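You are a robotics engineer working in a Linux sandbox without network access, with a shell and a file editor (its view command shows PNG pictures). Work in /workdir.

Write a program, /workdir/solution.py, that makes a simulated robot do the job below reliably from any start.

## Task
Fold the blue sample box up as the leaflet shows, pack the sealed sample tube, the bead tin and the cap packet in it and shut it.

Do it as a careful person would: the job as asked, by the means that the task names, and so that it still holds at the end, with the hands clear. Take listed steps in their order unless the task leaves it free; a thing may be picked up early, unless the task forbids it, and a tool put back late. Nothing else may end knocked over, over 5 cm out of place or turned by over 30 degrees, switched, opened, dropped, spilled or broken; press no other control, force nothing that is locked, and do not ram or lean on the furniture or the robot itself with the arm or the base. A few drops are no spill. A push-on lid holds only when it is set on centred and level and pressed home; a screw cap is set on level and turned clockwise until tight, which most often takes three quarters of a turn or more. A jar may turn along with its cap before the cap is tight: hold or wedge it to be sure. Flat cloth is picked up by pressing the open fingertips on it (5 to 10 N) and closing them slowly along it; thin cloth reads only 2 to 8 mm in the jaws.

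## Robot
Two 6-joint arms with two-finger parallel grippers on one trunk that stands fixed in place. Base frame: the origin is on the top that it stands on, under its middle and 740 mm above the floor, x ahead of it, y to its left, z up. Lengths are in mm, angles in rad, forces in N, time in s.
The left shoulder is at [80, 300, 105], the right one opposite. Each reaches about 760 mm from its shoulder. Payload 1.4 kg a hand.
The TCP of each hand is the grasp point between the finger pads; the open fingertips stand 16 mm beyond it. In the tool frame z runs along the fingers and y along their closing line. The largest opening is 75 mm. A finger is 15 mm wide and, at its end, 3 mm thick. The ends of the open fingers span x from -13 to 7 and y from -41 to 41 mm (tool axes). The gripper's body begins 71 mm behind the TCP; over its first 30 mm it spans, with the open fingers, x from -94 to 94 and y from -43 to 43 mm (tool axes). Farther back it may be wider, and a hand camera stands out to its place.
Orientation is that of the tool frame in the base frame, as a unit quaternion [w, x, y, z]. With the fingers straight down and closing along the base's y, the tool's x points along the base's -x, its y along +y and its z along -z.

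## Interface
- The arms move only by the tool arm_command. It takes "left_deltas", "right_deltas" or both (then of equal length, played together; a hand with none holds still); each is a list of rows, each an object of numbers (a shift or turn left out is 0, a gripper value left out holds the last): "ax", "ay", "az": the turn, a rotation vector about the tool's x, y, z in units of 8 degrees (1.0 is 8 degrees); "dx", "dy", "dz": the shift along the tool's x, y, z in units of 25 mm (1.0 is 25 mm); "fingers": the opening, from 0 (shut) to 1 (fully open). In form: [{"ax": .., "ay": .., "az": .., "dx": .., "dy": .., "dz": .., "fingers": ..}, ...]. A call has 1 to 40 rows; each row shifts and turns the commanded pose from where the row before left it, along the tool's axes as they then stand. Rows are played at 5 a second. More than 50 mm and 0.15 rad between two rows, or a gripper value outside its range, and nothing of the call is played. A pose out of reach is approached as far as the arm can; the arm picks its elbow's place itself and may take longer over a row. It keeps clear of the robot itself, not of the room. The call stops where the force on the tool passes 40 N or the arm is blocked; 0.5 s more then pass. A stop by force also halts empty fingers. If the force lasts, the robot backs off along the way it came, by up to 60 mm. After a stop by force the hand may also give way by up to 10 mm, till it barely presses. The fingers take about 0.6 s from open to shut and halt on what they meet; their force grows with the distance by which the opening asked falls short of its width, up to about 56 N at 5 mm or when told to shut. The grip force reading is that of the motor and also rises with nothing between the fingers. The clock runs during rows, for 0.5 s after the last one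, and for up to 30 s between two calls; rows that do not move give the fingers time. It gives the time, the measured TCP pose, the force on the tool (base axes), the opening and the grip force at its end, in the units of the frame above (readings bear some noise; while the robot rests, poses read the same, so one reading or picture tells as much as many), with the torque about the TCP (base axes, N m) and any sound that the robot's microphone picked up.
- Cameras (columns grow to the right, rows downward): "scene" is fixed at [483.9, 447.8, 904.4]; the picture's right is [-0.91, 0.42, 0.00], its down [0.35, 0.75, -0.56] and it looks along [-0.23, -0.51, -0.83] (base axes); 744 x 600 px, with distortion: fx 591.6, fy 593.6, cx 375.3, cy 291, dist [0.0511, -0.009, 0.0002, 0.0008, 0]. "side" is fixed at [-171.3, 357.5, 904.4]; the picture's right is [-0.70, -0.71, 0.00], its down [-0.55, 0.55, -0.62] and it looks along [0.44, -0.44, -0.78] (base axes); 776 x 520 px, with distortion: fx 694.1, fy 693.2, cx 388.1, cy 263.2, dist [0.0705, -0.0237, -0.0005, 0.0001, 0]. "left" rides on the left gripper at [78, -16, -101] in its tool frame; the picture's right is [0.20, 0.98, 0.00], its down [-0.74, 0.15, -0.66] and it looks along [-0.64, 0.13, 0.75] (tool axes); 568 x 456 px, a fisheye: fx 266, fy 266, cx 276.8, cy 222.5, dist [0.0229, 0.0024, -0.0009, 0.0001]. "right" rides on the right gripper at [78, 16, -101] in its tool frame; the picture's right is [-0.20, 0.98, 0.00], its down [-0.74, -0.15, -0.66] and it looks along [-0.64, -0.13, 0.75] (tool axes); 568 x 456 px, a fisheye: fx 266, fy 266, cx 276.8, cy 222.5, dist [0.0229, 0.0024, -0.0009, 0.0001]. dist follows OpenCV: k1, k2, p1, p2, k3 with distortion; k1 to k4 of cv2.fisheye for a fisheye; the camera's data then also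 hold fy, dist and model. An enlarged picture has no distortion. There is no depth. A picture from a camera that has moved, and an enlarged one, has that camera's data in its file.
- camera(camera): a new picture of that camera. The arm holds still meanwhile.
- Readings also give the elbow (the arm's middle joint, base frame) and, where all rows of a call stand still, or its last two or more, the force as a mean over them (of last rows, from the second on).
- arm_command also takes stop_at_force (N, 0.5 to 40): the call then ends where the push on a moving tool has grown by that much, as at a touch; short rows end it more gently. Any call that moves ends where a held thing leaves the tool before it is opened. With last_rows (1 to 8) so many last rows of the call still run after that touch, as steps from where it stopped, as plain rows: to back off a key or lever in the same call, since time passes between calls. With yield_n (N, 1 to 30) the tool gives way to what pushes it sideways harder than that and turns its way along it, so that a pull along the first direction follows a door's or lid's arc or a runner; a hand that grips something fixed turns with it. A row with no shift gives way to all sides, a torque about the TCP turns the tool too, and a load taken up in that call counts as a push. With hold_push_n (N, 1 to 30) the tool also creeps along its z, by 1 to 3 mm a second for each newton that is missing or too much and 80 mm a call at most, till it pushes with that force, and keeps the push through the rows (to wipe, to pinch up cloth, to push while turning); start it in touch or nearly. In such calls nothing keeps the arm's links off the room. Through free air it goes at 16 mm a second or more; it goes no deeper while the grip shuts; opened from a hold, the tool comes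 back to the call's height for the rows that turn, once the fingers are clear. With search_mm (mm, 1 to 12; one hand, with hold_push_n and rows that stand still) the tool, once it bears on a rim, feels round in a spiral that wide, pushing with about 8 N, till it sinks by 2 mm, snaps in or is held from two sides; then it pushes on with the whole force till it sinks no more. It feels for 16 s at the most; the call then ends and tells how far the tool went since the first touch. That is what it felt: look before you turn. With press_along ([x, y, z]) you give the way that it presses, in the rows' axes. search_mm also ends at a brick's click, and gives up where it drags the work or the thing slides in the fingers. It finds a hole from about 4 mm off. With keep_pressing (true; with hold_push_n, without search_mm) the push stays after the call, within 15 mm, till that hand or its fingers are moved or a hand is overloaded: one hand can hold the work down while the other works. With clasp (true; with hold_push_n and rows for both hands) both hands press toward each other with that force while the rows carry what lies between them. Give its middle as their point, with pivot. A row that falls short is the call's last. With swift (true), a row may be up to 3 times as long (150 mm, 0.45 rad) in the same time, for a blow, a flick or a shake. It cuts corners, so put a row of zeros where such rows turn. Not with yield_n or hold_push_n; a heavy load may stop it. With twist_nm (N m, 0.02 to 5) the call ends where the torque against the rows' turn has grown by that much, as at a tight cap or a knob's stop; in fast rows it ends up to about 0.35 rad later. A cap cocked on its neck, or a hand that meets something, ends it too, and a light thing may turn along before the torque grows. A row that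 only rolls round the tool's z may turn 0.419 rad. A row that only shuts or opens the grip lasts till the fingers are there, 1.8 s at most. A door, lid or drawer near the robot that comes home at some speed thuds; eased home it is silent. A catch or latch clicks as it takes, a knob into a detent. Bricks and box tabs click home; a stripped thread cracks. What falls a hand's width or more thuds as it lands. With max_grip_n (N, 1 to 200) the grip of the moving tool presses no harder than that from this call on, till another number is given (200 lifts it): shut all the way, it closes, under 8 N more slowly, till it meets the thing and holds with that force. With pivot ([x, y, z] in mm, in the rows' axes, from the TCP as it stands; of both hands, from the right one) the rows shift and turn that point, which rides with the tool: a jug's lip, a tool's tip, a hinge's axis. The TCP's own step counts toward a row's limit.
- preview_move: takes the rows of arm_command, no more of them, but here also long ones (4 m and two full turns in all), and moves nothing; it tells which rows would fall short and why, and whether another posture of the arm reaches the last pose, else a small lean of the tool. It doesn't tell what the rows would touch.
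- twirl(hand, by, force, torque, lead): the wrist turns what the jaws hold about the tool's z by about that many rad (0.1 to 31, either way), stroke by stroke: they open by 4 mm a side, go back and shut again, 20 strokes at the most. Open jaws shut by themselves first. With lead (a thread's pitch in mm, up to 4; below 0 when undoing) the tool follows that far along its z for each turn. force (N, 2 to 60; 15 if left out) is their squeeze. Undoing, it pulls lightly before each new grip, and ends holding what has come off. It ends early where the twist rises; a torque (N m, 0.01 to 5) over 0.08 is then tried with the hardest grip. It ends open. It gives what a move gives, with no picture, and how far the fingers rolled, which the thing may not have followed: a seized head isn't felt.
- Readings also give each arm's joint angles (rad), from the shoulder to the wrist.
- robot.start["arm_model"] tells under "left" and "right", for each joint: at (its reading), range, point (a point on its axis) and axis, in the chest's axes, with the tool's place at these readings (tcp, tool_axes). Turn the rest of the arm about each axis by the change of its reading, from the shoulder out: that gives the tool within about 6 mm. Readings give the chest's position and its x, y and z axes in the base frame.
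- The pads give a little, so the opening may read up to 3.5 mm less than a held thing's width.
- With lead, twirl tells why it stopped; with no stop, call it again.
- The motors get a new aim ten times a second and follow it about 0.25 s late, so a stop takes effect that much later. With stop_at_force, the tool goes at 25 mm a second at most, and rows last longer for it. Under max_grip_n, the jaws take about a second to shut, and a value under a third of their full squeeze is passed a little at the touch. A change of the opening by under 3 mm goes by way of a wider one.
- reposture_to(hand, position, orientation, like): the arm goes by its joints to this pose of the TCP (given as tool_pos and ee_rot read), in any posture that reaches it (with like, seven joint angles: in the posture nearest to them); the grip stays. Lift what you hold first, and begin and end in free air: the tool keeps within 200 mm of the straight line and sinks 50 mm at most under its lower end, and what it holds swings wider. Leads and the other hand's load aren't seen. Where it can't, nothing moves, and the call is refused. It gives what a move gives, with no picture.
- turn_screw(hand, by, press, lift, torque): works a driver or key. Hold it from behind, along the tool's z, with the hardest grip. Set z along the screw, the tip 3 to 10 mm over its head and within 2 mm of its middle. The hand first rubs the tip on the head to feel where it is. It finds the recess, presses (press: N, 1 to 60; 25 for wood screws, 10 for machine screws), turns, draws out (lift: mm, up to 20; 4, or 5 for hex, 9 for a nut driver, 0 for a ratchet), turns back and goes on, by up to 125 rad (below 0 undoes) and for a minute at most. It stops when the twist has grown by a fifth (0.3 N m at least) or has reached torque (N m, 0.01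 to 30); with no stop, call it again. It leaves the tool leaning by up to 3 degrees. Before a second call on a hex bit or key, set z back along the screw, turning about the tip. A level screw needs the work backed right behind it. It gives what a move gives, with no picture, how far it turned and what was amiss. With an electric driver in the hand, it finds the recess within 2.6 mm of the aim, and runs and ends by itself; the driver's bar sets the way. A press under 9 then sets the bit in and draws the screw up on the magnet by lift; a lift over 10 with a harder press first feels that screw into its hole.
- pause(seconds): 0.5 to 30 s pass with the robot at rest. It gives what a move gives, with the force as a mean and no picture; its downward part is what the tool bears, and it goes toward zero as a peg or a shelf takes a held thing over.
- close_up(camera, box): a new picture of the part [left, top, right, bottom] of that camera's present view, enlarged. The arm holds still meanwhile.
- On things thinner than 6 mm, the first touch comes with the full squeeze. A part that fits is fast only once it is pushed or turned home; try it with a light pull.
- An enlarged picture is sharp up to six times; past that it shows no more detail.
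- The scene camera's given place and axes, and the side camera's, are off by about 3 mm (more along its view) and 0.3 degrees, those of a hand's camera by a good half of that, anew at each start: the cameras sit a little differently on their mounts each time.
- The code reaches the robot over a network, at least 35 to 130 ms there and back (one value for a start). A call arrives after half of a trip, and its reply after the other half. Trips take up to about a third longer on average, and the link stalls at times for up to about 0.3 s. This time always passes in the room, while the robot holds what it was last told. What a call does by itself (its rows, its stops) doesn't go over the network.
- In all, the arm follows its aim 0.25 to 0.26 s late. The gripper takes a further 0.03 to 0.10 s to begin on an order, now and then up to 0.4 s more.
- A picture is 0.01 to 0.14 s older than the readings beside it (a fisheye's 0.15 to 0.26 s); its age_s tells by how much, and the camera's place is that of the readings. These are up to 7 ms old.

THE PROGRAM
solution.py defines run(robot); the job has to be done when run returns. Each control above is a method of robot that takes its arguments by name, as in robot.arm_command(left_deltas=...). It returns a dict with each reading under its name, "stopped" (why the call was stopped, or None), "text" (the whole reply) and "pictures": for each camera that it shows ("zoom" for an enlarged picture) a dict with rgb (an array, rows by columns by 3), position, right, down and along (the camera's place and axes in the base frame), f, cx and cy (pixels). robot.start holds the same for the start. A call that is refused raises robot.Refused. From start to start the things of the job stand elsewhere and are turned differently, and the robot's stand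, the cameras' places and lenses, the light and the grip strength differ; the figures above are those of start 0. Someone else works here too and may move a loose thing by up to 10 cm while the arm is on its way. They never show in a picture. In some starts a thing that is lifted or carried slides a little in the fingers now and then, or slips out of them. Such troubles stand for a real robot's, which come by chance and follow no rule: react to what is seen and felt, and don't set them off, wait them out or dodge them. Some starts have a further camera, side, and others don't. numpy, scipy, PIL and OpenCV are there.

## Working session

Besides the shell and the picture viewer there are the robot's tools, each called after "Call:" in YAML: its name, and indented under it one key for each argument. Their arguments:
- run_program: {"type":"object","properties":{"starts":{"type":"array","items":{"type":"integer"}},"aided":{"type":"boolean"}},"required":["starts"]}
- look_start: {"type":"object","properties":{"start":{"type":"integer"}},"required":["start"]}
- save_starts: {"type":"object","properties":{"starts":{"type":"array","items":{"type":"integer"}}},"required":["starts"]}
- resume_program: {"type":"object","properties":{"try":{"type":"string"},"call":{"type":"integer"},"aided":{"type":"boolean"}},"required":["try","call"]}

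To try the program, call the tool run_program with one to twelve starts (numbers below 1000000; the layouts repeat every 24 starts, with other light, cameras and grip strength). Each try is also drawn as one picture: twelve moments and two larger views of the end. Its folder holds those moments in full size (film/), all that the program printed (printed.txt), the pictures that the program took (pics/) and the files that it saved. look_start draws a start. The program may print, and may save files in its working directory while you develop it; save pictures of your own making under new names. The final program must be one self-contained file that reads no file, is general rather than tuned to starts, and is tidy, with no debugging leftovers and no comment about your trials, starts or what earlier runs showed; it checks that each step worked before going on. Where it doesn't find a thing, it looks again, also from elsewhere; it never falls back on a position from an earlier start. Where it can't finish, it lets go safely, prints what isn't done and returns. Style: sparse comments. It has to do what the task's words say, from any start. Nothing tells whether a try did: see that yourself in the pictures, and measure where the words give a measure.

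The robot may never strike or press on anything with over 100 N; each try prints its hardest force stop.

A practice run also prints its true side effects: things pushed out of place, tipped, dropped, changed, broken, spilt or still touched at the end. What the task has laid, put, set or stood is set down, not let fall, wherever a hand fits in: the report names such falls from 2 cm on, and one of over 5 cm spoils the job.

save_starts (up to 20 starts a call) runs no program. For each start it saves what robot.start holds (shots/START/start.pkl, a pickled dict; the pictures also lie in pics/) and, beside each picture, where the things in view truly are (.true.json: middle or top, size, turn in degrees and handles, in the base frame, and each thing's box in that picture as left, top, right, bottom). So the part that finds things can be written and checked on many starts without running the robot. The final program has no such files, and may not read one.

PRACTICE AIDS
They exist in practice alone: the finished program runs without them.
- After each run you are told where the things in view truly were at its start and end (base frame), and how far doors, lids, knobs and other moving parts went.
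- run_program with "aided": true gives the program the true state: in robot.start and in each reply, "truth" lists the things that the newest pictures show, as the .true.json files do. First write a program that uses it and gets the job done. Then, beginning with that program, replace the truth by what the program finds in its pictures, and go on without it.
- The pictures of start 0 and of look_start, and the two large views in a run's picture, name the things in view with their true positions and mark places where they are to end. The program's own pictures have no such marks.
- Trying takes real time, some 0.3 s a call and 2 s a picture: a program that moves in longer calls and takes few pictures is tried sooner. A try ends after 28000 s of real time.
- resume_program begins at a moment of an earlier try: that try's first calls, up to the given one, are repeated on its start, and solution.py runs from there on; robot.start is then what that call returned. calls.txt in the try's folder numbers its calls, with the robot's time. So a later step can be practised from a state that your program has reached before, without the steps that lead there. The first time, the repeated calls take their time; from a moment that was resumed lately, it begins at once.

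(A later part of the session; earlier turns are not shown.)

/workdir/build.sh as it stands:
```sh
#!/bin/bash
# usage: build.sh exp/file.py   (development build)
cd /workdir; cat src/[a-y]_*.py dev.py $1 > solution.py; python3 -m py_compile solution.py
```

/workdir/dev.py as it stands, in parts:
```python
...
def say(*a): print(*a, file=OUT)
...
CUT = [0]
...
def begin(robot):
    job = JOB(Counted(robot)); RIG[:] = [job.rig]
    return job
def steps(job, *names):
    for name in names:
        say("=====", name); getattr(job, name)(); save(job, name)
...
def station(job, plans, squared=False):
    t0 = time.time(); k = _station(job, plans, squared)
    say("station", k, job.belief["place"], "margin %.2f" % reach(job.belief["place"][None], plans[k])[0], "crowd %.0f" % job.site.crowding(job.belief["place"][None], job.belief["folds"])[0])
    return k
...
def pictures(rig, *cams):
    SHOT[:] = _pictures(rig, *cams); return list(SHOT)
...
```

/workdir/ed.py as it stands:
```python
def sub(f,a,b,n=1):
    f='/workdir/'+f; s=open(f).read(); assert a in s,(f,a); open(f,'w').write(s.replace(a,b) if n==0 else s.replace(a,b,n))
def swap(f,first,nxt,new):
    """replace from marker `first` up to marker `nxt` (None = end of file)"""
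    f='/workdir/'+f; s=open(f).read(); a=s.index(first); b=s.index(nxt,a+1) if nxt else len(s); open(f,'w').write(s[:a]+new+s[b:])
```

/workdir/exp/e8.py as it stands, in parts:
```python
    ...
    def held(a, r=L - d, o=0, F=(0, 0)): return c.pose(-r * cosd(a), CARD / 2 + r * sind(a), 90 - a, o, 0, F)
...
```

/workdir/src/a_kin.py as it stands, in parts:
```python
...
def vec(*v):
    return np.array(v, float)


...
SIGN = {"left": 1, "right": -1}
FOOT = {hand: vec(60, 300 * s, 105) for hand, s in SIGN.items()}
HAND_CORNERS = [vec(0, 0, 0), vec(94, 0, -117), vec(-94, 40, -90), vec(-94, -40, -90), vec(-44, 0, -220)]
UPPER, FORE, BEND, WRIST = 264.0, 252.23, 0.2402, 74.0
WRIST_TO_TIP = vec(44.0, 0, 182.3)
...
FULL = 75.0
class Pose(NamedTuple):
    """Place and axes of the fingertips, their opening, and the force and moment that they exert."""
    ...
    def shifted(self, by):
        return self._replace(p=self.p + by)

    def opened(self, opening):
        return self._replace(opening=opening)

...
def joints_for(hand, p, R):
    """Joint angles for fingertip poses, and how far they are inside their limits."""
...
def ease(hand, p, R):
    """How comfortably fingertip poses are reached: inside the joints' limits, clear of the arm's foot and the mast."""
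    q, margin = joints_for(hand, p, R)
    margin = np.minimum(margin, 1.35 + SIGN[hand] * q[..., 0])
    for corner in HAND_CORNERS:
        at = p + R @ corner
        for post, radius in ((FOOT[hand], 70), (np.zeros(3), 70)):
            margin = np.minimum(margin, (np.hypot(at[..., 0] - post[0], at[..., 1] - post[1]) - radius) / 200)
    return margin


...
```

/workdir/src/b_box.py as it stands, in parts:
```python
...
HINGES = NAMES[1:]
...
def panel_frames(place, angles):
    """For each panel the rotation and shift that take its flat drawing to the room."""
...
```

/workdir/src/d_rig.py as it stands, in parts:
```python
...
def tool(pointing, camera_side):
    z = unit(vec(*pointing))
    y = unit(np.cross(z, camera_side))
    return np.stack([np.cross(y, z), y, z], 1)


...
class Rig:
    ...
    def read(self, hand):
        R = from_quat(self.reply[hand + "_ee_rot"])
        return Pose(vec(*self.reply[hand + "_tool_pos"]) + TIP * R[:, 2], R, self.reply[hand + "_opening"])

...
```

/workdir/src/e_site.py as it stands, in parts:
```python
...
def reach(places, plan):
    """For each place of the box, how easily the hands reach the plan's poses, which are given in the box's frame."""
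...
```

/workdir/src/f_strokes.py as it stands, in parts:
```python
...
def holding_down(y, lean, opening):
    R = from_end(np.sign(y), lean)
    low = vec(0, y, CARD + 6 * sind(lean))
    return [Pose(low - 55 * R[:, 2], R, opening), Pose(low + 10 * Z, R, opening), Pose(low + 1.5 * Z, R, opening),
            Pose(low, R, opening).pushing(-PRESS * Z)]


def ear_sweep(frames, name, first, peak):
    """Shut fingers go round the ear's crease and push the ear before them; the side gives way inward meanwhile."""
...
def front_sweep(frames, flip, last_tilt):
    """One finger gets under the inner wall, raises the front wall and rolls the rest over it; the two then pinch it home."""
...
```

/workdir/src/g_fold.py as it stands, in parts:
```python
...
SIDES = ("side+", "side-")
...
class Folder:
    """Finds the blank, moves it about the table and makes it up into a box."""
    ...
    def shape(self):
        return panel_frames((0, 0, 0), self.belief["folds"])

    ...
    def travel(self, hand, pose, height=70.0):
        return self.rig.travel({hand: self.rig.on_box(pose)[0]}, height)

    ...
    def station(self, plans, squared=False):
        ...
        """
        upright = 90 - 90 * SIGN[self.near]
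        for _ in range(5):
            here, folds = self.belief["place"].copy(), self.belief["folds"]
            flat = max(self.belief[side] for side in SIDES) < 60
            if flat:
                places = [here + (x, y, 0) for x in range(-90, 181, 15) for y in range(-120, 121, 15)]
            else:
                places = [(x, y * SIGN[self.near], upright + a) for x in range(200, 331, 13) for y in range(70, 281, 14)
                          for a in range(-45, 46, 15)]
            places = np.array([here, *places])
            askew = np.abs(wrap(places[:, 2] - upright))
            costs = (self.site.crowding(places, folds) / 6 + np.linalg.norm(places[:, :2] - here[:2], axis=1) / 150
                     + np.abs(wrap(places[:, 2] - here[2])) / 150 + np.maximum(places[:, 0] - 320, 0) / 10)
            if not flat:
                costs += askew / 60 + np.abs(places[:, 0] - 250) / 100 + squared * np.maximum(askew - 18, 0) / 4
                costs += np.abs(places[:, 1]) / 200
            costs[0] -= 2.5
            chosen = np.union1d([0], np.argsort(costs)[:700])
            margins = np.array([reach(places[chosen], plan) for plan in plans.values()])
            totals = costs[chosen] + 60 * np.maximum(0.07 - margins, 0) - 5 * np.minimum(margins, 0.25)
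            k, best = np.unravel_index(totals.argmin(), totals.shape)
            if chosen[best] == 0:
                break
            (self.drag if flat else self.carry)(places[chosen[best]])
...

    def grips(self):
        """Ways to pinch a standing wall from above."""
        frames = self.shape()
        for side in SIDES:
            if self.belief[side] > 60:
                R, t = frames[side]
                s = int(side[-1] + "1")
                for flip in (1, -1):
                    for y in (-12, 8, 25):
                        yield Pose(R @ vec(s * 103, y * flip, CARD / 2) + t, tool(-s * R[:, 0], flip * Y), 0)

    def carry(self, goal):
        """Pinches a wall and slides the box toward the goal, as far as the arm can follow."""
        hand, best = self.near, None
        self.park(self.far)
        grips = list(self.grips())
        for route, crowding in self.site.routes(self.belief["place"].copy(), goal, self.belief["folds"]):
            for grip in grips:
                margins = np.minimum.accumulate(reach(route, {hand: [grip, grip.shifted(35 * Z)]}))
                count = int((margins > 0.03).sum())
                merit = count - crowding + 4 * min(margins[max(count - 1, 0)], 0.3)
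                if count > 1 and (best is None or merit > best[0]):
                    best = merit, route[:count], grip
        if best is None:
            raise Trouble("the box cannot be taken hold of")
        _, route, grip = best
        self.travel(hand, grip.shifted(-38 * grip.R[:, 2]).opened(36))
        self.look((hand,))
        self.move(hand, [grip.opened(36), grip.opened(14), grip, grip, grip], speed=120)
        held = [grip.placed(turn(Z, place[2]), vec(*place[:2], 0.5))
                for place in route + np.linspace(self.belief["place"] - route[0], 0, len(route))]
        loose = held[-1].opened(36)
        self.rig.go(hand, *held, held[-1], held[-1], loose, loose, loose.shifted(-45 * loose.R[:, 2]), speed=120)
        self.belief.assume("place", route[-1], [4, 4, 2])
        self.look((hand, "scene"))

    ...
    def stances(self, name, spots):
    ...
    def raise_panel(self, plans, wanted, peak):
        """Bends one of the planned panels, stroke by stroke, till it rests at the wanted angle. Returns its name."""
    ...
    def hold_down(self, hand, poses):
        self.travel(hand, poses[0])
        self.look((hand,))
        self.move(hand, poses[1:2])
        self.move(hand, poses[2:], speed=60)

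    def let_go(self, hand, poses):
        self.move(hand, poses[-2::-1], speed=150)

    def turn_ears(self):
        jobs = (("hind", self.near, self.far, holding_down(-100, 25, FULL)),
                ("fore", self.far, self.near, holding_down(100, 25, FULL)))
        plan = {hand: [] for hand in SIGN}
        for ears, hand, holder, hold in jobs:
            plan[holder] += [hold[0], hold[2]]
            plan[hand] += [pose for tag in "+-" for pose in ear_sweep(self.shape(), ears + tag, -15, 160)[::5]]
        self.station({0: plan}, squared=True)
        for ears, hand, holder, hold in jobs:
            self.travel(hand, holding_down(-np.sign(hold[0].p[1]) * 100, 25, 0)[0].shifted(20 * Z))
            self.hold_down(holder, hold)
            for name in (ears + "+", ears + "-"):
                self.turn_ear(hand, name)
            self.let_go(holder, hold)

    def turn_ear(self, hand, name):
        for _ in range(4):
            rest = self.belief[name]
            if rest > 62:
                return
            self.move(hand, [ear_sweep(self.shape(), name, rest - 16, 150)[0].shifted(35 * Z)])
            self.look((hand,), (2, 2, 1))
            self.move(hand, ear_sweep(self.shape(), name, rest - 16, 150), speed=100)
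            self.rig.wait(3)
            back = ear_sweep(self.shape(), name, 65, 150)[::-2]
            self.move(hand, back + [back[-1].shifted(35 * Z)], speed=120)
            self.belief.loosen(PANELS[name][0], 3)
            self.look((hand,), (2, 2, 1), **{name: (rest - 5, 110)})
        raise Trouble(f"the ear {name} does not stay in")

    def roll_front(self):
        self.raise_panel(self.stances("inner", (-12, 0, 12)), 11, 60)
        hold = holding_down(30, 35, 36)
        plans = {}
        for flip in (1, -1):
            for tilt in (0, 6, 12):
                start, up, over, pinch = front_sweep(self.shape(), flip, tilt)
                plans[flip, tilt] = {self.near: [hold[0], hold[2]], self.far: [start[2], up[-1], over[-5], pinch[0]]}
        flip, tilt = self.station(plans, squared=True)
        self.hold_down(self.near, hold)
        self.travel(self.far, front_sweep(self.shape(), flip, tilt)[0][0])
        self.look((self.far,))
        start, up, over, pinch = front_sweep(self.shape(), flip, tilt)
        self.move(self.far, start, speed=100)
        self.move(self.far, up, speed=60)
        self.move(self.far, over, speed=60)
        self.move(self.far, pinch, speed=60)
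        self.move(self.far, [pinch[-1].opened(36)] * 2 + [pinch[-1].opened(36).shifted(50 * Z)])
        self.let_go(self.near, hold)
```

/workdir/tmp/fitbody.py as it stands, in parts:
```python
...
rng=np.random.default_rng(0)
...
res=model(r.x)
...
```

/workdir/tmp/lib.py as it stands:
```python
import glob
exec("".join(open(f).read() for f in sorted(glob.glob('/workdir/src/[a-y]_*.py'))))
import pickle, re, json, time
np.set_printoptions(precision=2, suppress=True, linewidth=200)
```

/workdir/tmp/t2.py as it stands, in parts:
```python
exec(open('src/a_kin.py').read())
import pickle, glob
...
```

```bash
cd /workdir && cat >> tmp/fitbody.py <<'E'
print('----')
Hs=np.array([SIGN[h] for h,_,_ in data]); Ps=np.array([p for _,p,_ in data]); Rs=np.array([R for _,_,R in data]); Q=np.array([joints_for(*d)[0] for d in data])
foot=np.stack([np.full(len(Hs),60.),300.*Hs],1)
def dist(v):
    pts=v[6:].reshape(-1,4).copy(); at=Ps[:,None]+np.einsum('nij,nkj->nki',Rs,pts[None,:,:3]*np.stack([Hs*0+1,Hs,Hs*0+1],1)[:,None])
    d=np.sqrt((np.hypot(at[...,0]-foot[:,:1]-v[0],at[...,1]-foot[:,1:]))**2+np.maximum(at[...,2]-v[1]+0,0)**2)-pts[:,3]
    m=np.hypot(at[...,0]-v[2],at[...,1]-v[3])-pts[:,3]-v[4]
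    return np.concatenate([d,m],1)
best=None
for t in range(40):
    v0=np.r_[0,120,0,0,0,0, 0,0,-10,70, 80,-16,-117,90, -70,40,-90,80, -70,-40,-90,80, -20,0,-130,100, -44,0,-200,100, -44,0,-260,100]
    r=least_squares(lambda v:np.r_[dist(v).min(1),0.03*(v-v0)],v0+rng.normal(0,20,len(v0)),loss='soft_l1',f_scale=3)
    if best is None or r.cost<best.cost: best=r
v=best.x; print(best.cost,v[:6]); print(np.c_[v[6:].reshape(-1,4),np.bincount(dist(v).argmin(1),minlength=14).reshape(2,7).T]); res=dist(v).min(1); print(np.percentile(res,[0,5,25,50,75,95,100]))
for k in np.argsort(-res)[:8]: print(Hs[k],Ps[k],Q[k],round(res[k]))
E
python3 tmp/fitbody.py | sed -n '/----/,$p'
```

```text
----
2316.5846362697157 [ -0.47 108.24 -55.02  -1.82  55.86   7.73]
[[   3.76   63.64  -62.68   67.95   45.      0.  ]
 [  87.35  -18.23 -112.65   80.08   81.      6.  ]
 [ -49.54    8.77  -73.57  125.66   16.      5.  ]
 [ -57.56  -73.1   -82.88   63.73    6.      3.  ]
 [   0.46  -35.16  -60.77   92.42   45.      0.  ]
 [ -47.47  -15.54 -159.96   79.18    1.      1.  ]
 [  -1.46   -3.15 -238.95   86.52    2.      1.  ]]
[-31.97 -10.16  -3.42  -0.08   3.24  11.89  43.05]
-1 [ 168.76 -223.45  110.  ] [-0.21 -0.16  2.23  1.49 -0.63 -0.29] 43
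-1 [ 209.52 -235.1     5.  ] [ 0.88 -0.45  2.63  0.84  0.6   0.97] 38
1 [203.85 211.3   25.  ] [-1.38 -0.04  2.51  1.01 -0.55  0.91] 34
-1 [ 120.95 -175.07   25.  ] [ 0.69  0.03  2.29  1.29 -0.55 -1.37] 33
1 [180.9  404.81 110.  ] [ 1.75 -0.25  2.41  1.36  0.91  0.23] 31
-1 [ 196.69 -409.28    5.  ] [-1.21 -0.6   2.75  0.75 -0.28  1.15] 25
-1 [ 206.02 -370.17   25.  ] [-1.43  0.01  2.57  0.97 -0.69  0.59] 15
1 [115.77 178.16   5.  ] [-1.02 -0.29  2.49  1.03 -0.12 -1.05] 15
```

```bash
cd /workdir && sed -i '/^print(.----.)/,$d' tmp/fitbody.py && cat >> tmp/fitbody.py <<'E'
print('----')
Hs=np.array([SIGN[h] for h,_,_ in data]); Ps=np.array([p for _,p,_ in data]); Rs=np.array([R for _,_,R in data]); Q=np.array([joints_for(*d)[0] for d in data])
foot=np.stack([np.full(len(Hs),60.),300.*Hs],1)
def dist(v):
    pts=v[2:].reshape(-1,3); at=Ps[:,None]+np.einsum('nij,kj->nki',Rs[:,:,::2],pts[:,:2])
    d=np.sqrt((np.hypot(at[...,0]-foot[:,:1],at[...,1]-foot[:,1:]))**2+np.maximum(at[...,2]-v[0]+0,0)**2)-pts[:,2]
    m=np.hypot(at[...,0],at[...,1])-pts[:,2]-v[1]
    return np.concatenate([d,m],1)
best=None
for t in range(40):
    v0=np.r_[120,0, 80,-117,90, -50,-80,120, 0,-50,120, -44,-220,110]
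    def f(v):
        d=dist(v).min(1); return np.r_[np.where(d>0,4*d,d),0.05*(v-v0)]
    r=least_squares(f,v0+rng.normal(0,20,len(v0)),loss='soft_l1',f_scale=10)
    if best is None or r.cost<best.cost: best=r
v=best.x; print(best.cost,v[:2]); print(np.c_[v[2:].reshape(-1,3),np.bincount(dist(v).argmin(1),minlength=8).reshape(2,4).T]); res=dist(v).min(1); print(np.percentile(res,[0,5,25,50,75,95,100]))
for k in np.argsort(-res)[:8]: print(Hs[k],Ps[k],Q[k],round(res[k]))
E
python3 tmp/fitbody.py | sed -n '/----/,$p'
```

```text
----
18553.97253726927 [101.36  25.7 ]
[[  73.47 -108.94  100.94   97.      3.  ]
 [ -31.48  -75.14  139.08   91.      2.  ]
 [ -75.83    2.81  120.93    0.      7.  ]
 [ -28.08 -251.3    98.16    2.     10.  ]]
[-72.51 -36.73 -15.38  -6.96  -1.17   5.95  21.1 ]
-1 [ 168.76 -223.45  110.  ] [-0.21 -0.16  2.23  1.49 -0.63 -0.29] 21
1 [115.77 178.16   5.  ] [-1.02 -0.29  2.49  1.03 -0.12 -1.05] 17
-1 [ 195.76 -400.65  110.  ] [ 0.24 -0.41  2.37  1.24  0.79 -0.04] 14
-1 [ 196.69 -409.28    5.  ] [-1.21 -0.6   2.75  0.75 -0.28  1.15] 14
-1 [ 206.02 -370.17   25.  ] [-1.43  0.01  2.57  0.97 -0.69  0.59] 12
-1 [ 199.56 -264.5   110.  ] [ 1.07 -0.66  2.38  1.28  0.57 -0.18] 11
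1 [257.1  378.07  60.  ] [ 0.93 -0.54  2.56  0.74  0.79  0.65] 9
-1 [ 116.44 -142.82   25.  ] [ 0.96 -0.63  2.61  0.95  0.    1.42] 8
```

```bash
cd /workdir && python3 - <<'E'
from ed import *
swap('src/a_kin.py',"HAND_CORNERS =","UPPER, FORE","KEEP_OUT = [(vec(73, 0, -109), 100), (vec(-31, 0, -75), 138), (vec(-28, 0, -251), 98)]\n")
swap('src/a_kin.py',"    for corner in HAND_CORNERS:","    return margin",'''    for middle, radius in KEEP_OUT:
        at = p + R @ middle
        x, y, z = np.moveaxis(at - FOOT[hand], -1, 0)
        nearest = np.minimum(np.sqrt(x * x + y * y + np.maximum(z, 0) ** 2), np.hypot(at[..., 0], at[..., 1]) - 25)
        margin = np.minimum(margin, (nearest - radius) / 200)
''')
E
cat > tmp/maps.py <<'E'
exec(open('/workdir/tmp/lib.py').read())
def folds(**k):
    return np.array([k.get(h.rstrip('+-'),0) for h in HINGES],float)
def chart(title,plans,yaws=(165,180,195)):
    print(title)
    xs=range(210,351,20)
    for y in range(-100,-261,-20):
        line='%5d '%y
        for yaw in yaws:
            P=np.array([(x,y,yaw) for x in xs],float)
            m=np.max([reach(P,p) for p in plans],0)
            line+=' '.join('%2d'%min(99,v*100) if v>0 else ' .' for v in m)+'  |  '
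        print(line)
near,far='right','left'
if __name__=='__main__':
    F=panel_frames((0,0,0),folds(side=76))
    for ears,hand,holder,hold in (("hind",near,far,holding_down(-100,25,FULL)),("fore",far,near,holding_down(100,25,FULL))):
        chart(ears,[{holder:[hold[0],hold[2]],hand:[p for t in '+-' for p in ear_sweep(F,ears+t,-15,150)[::5]]}])
    F=panel_frames((0,0,0),folds(side=76,rim=10,inner=10)); hold=holding_down(30,35,36)
    for tilt in (0,8):
        chart('front %d'%tilt,[{near:[hold[0],hold[2]],far:[s[2],u[-1],o[-5],p[0]]} for flip in (1,-1) for s,u,o,p in [front_sweep(F,flip,tilt)]])
    class J: near='right'
    for n,sp in (('wing+',(175,186,198)),('wing-',(175,186,198)),('flap',(-30,0,30)),('inner',(-12,0,12))):
        chart(n,list(Folder.stances(J,n,sp).values()))
E
python3 tmp/maps.py
```

```text
hind
 -100  .  .  .  .  .  2 11 21  |   .  .  .  1 11 21 30 38  |   .  .  1  9 17 26 35 35  |  
 -120  .  .  .  .  .  .  8 18  |   .  .  .  0  8 16 25 33  |   .  .  .  3 12 21 31 30  |  
 -140  .  .  .  .  .  .  7 17  |   .  .  .  .  2 11 20 29  |   .  .  .  .  8 18 22 22  |  
 -160  .  .  .  .  .  .  8 18  |   .  .  .  .  .  7 16 26  |   .  .  .  .  6 12 13 13  |  
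 -180  .  .  .  .  .  1 10 19  |   .  .  .  .  .  4 13 23  |   .  .  .  .  1  2  4  5  |  
 -200  .  .  .  .  .  .  6 16  |   .  .  .  .  .  2 12 22  |   .  .  .  .  .  .  .  .  |  
 -220  .  .  .  .  .  .  4 13  |   .  .  .  .  .  1 11 18  |   .  .  .  .  .  .  .  .  |  
 -240  .  .  .  .  .  .  2  5  |   .  .  .  .  .  2  6  9  |   .  .  .  .  .  .  .  .  |  
 -260  .  .  .  .  .  .  3  .  |   .  .  .  .  .  .  .  1  |   .  .  .  .  .  .  .  .  |  
fore
 -100  .  .  2 12 22 32 15  .  |   .  .  .  .  9 19 29 35  |   .  .  .  .  2 11 18 23  |  
 -120  .  .  2 12 22 22  .  .  |   .  .  .  0 10 20 27 32  |   .  .  .  .  5 10 16 21  |  
 -140  .  .  3 13 23  4  .  .  |   .  .  .  3 12 19 24 29  |   .  .  .  .  3  9 14 19  |  
 -160  .  .  5 15  7  .  .  .  |   .  .  .  6 12 17 22 12  |   .  .  .  .  2  7 12 15  |  
 -180  .  .  8  8  .  .  .  .  |   .  .  0  5 10 15 16  .  |   .  .  .  .  1  6  8  8  |  
 -200  .  2  7  .  .  .  .  .  |   .  .  .  3  8 13  .  .  |   .  .  .  .  .  0  1  2  |  
 -220  .  3  .  .  .  .  .  .  |   .  .  .  2  7  .  .  .  |   .  .  .  .  .  .  .  .  |  
 -240  .  .  .  .  .  .  .  .  |   .  .  .  0  .  .  .  .  |   .  .  .  .  .  .  .  .  |  
 -260  .  .  .  .  .  .  .  .  |   .  .  .  .  .  .  .  .  |   .  .  .  .  .  .  .  .  |  
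front 0
 -100  2 12 22 24 20 15  8  .  |   2 12 22 29 26 22 17 11  |   .  8 15 19 26 27 23 18  |  
 -120  1 11 21 18 14  7  .  .  |   1 11 21 24 20 16 10  1  |   .  4 13 18 22 22 17 11  |  
 -140  1 11 16 11  5  .  .  .  |   1 11 21 19 14  8  .  .  |   .  0 10 16 21 16 10  5  |  
 -160  4 13  8  0  .  .  .  .  |   3 13 16 11  5  .  .  .  |   .  .  7 15 19 16 12  7  |  
 -180  0  2  .  .  .  .  .  .  |   5 12  7  0  .  .  .  .  |   .  .  6 13 12  7  1  .  |  
 -200  .  .  .  .  .  .  .  .  |   3  4  .  .  .  .  .  .  |   .  .  3  4  0  .  .  .  |  
 -220  .  .  .  .  .  .  .  .  |   2  5  0  .  .  .  .  .  |   .  .  .  .  .  .  .  .  |  
 -240  .  .  .  .  .  .  .  .  |   .  .  .  .  .  .  .  .  |   .  .  .  .  .  .  .  .  |  
 -260  .  .  .  .  .  .  .  .  |   .  .  .  .  .  .  .  .  |   .  .  .  .  .  .  .  .  |  
front 8
 -100  2 12 22 31 36 32 26 19  |   2 12 22 32 42 42 38 33  |   .  8 16 19 26 36 44 41  |  
 -120  1 11 21 31 32 27 20 11  |   1 11 21 31 41 38 33 28  |   .  4 13 19 22 31 38 37  |  
 -140  1 11 21 31 27 20 12  .  |   1 11 21 31 38 33 28 21  |   .  0 10 17 21 28 30 29  |  
 -160  4 13 22 26 19 11  .  .  |   3 13 23 32 33 28 21 12  |   .  .  7 15 20 23 22 22  |  
 -180  0  9 19 17  8  .  .  .  |   5 14 24 31 26 19 10  .  |   .  .  6 14 14 14 15 15  |  
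 -200  .  7 14  2  .  .  .  .  |   4 12 22 23 17  4  .  .  |   .  .  3  4  5  6  7  7  |  
 -220  .  6  .  .  .  .  .  .  |   3 11 17 11  .  .  .  .  |   .  .  .  .  .  .  .  0  |  
 -240  .  .  .  .  .  .  .  .  |   .  2  5  0  .  .  .  .  |   .  .  .  .  .  .  .  .  |  
 -260  .  .  .  .  .  .  .  .  |   .  .  .  0  .  .  .  .  |   .  .  .  .  .  .  .  .  |  
wing+
 -100  .  .  .  .  .  2 12 17  |   .  .  .  0  9 13 10  7  |   .  8 15 13 10  6  3  .  |  
 -120  .  .  .  .  .  4 13 16  |   .  .  .  .  8 13 10  7  |   2 11 16 13 10  7  4  .  |  
 -140  .  .  .  .  .  0 10 15  |   .  .  .  3 12 13 10  7  |   1 10 17 14 11  8  5  0  |  
 -160  .  .  .  .  .  .  8 14  |   .  .  0  8 16 13 10  7  |   0 10 18 15 12  9  5  1  |  
 -180  .  .  .  .  .  .  7 13  |   .  .  2 12 16 13 10  7  |   1 11 19 16 12  8  6  2  |  
 -200  .  .  .  .  .  5 13 13  |   .  .  4 13 16 13 10  7  |   4 14 20 16 12  8  3  2  |  
 -220  .  .  .  .  5 12 15 12  |   .  .  7 16 16 13 10  7  |   9 17 20 17 13  8  3  .  |  
 -240  .  .  .  1 11 17 14 11  |   .  3 11 19 16 13 10  7  |  15 23 21 17 13  8  2  .  |  
 -260  .  .  .  6 15 16 13 10  |   3 10 17 19 16 12  8  6  |  21 25 22 17 13  8  2  .  |  
wing-
 -100  .  1 11 20 29 39 41 40  |  14 23 27 32 37 40 38 35  |  32 37 40 40 37 35 31 27  |  
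 -120  .  3 13 23 31 35 41 40  |  13 22 26 31 36 40 38 35  |  35 40 41 39 38 35 32 28  |  
 -140  .  1 11 21 28 33 38 40  |  17 26 29 34 39 40 38 35  |  37 41 40 38 36 34 33 29  |  
 -160  .  3 11 21 26 31 36 40  |  20 29 33 38 40 39 38 35  |  36 41 40 38 35 32 28 26  |  
 -180  2  9 17 24 27 31 36 40  |  20 29 38 41 40 39 38 35  |  35 42 40 38 35 32 27 22  |  
 -200  5 14 23 29 31 35 40 40  |  20 30 40 41 40 38 37 35  |  36 41 39 37 34 31 26 21  |  
 -220  7 17 26 34 36 40 40 39  |  23 32 41 41 39 37 34 31  |  38 41 39 36 33 30 25 20  |  
 -240 10 19 29 38 41 41 39 39  |  26 35 41 40 38 36 33 29  |  40 40 38 35 32 28 24 18  |  
 -260 16 24 33 42 41 40 39 38  |  31 40 41 39 37 34 31 27  |  40 39 37 34 31 27 22 16  |  
flap
 -100  .  .  .  4 13 23 33 37  |   5 15 25 35 42 40 41 42  |  26 36 41 41 39 40 38 35  |  
 -120  .  .  .  7 16 26 35 40  |   3 13 23 33 42 40 41 42  |  24 34 40 39 39 40 38 35  |  
 -140  .  .  2 12 20 29 38 41  |   3 13 23 33 41 40 41 41  |  23 33 40 39 39 40 37 35  |  
 -160  .  .  2 12 22 32 42 41  |   3 13 23 33 41 39 40 41  |  24 34 40 40 38 39 37 34  |  
 -180  .  .  4 14 24 33 42 40  |   5 15 25 34 40 39 39 40  |  26 35 39 40 38 39 36 33  |  
 -200  .  .  7 16 26 36 41 40  |   9 18 27 37 40 40 39 40  |  29 38 39 39 40 38 35 32  |  
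 -220  .  2 11 20 29 39 40 41  |  14 22 31 40 39 39 40 39  |  33 40 40 38 39 37 34 30  |  
 -240  1  8 16 24 33 41 39 40  |  20 28 36 39 40 38 39 37  |  38 39 39 40 38 35 32 29  |  
 -260  8 15 22 30 38 40 41 39  |  27 34 40 38 39 40 38 36  |  40 40 40 39 36 34 31 27  |  
inner
 -100 21 29 28 25 22 17 12  4  |  13 23 27 28 25 21 17 12  |   .  6 16 26 27 26 23 19  |  
 -120 24 32 31 29 26 22 17 11  |  12 22 31 30 29 26 22 17  |   .  5 15 25 30 30 27 24  |  
 -140 27 35 34 32 29 26 21 16  |  12 22 32 33 32 29 26 22  |   .  7 17 26 32 33 30 27  |  
 -160 30 37 37 34 32 29 25 20  |  13 23 32 35 34 32 29 25  |   0  9 19 28 34 35 33 30  |  
 -180 31 39 38 36 34 31 28 24  |  15 25 34 37 36 34 31 28  |   4 13 22 32 37 37 35 33  |  
 -200 34 40 40 38 36 33 30 26  |  19 28 37 39 38 36 34 31  |  10 18 27 36 40 39 37 35  |  
 -220 32 39 40 39 37 35 32 29  |  23 30 37 40 40 38 36 33  |  14 21 28 36 40 40 39 37  |  
 -240 25 32 39 40 39 37 34 31  |  15 23 30 38 40 39 37 35  |   7 14 22 31 40 41 40 38  |  
 -260 18 25 34 40 40 38 35 32  |   8 16 25 33 40 40 38 36  |   0  8 17 26 36 41 41 40  |  
```

```bash
cd /workdir && python3 - <<'E'
from ed import *
sub('src/a_kin.py',"KEEP_OUT = [(vec(73, 0, -109), 100), (vec(-31, 0, -75), 138), (vec(-28, 0, -251), 98)]","KEEP_OUT = [(vec(73, 0, -109), 93), (vec(-31, 0, -75), 131), (vec(-28, 0, -251), 91)]")
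sub('src/g_fold.py',"for x in range(200, 331, 13) for y in range(70, 281, 14)","for x in range(220, 351, 13) for y in range(70, 281, 14)")
sub('src/g_fold.py',"np.maximum(places[:, 0] - 320, 0) / 10)","np.maximum(places[:, 0] - 330, 0) / 10)")
sub('src/g_fold.py',"np.abs(places[:, 0] - 250) / 100","np.abs(places[:, 0] - 300) / 100")
sub('src/g_fold.py',"costs += np.abs(places[:, 1]) / 200","costs += np.abs(np.abs(places[:, 1]) - 150) / 100")
swap('src/g_fold.py',"    def grips(self):","    def carry(",'''    def grips(self):
        """Ways to pinch a standing wall from above."""
        for side in SIDES:
            if self.belief[side] > 60:
                for flip in (1, -1):
                    for y in (-12, 8, 25):
                        yield Pose(vec(int(side[-1] + "1") * 81.5, y * flip, 22), tool(-Z, flip * Y), 0)

''')
sub('src/g_fold.py',"grip.shifted(-38 * grip.R[:, 2]).opened(36))","grip.shifted(40 * Z).opened(48))")
sub('src/g_fold.py',"[grip.opened(36), grip.opened(14), grip, grip, grip]","[grip.opened(48), grip.opened(30), grip.opened(14), grip, grip, grip]")
sub('src/g_fold.py',"loose = held[-1].opened(36)","loose = held[-1].opened(48)")
sub('src/g_fold.py',"loose.shifted(-45 * loose.R[:, 2])","loose.shifted(45 * Z)")
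swap('src/g_fold.py',"    def turn_ears(self):","    def turn_ear(self",'''    def lift_inner_wall(self):
        """Bends the end of the front up a little, so that a finger can get under it."""
        self.raise_panel(self.stances("inner", (-20, 0, 20)), 11, 60)

    def turn_ears(self):
        for ears, end, hand, holder in (("hind", 1, self.near, self.far), ("fore", -1, self.far, self.near)):
            hold = holding_down(-100 * end, 25, FULL)
            sweeps = [pose for tag in "+-" for pose in ear_sweep(self.shape(), ears + tag, -15, 150)[::5]]
            self.station({0: {holder: [hold[0], hold[2]], hand: sweeps}}, squared=True)
            self.travel(hand, holding_down(100 * end, 25, 0)[0].shifted(20 * Z))
            self.hold_down(holder, hold)
            for tag in "+-":
                self.turn_ear(hand, ears + tag)
            self.let_go(holder, hold)

''')
sub('src/g_fold.py','''        self.raise_panel(self.stances("inner", (-12, 0, 12)), 11, 60)
        hold = holding''','''        hold = holding''')
sub('src/g_fold.py','''        self.hold_down(self.near, hold)
        self.travel(self.far, front_sweep(self.shape(), flip, tilt)[0][0])
''','''        self.travel(self.far, front_sweep(self.shape(), flip, tilt)[0][0])
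        self.hold_down(self.near, hold)
''')
sub('dev.py','say("station", k,','say("station", k, "%.1fs" % (time.time() - t0),')
E
cat > exp/f1.py <<'E'
TRIES = 7
def run(robot):
    job = begin(robot)
    steps(job, "survey", "raise_sides", "lift_inner_wall", "turn_ears")
    CUT[0] = 6
    steps(job, "roll_front")
    job.rig.pictures("scene", "left", "right")
E
./build.sh exp/f1.py
```

```text
(no output)
```

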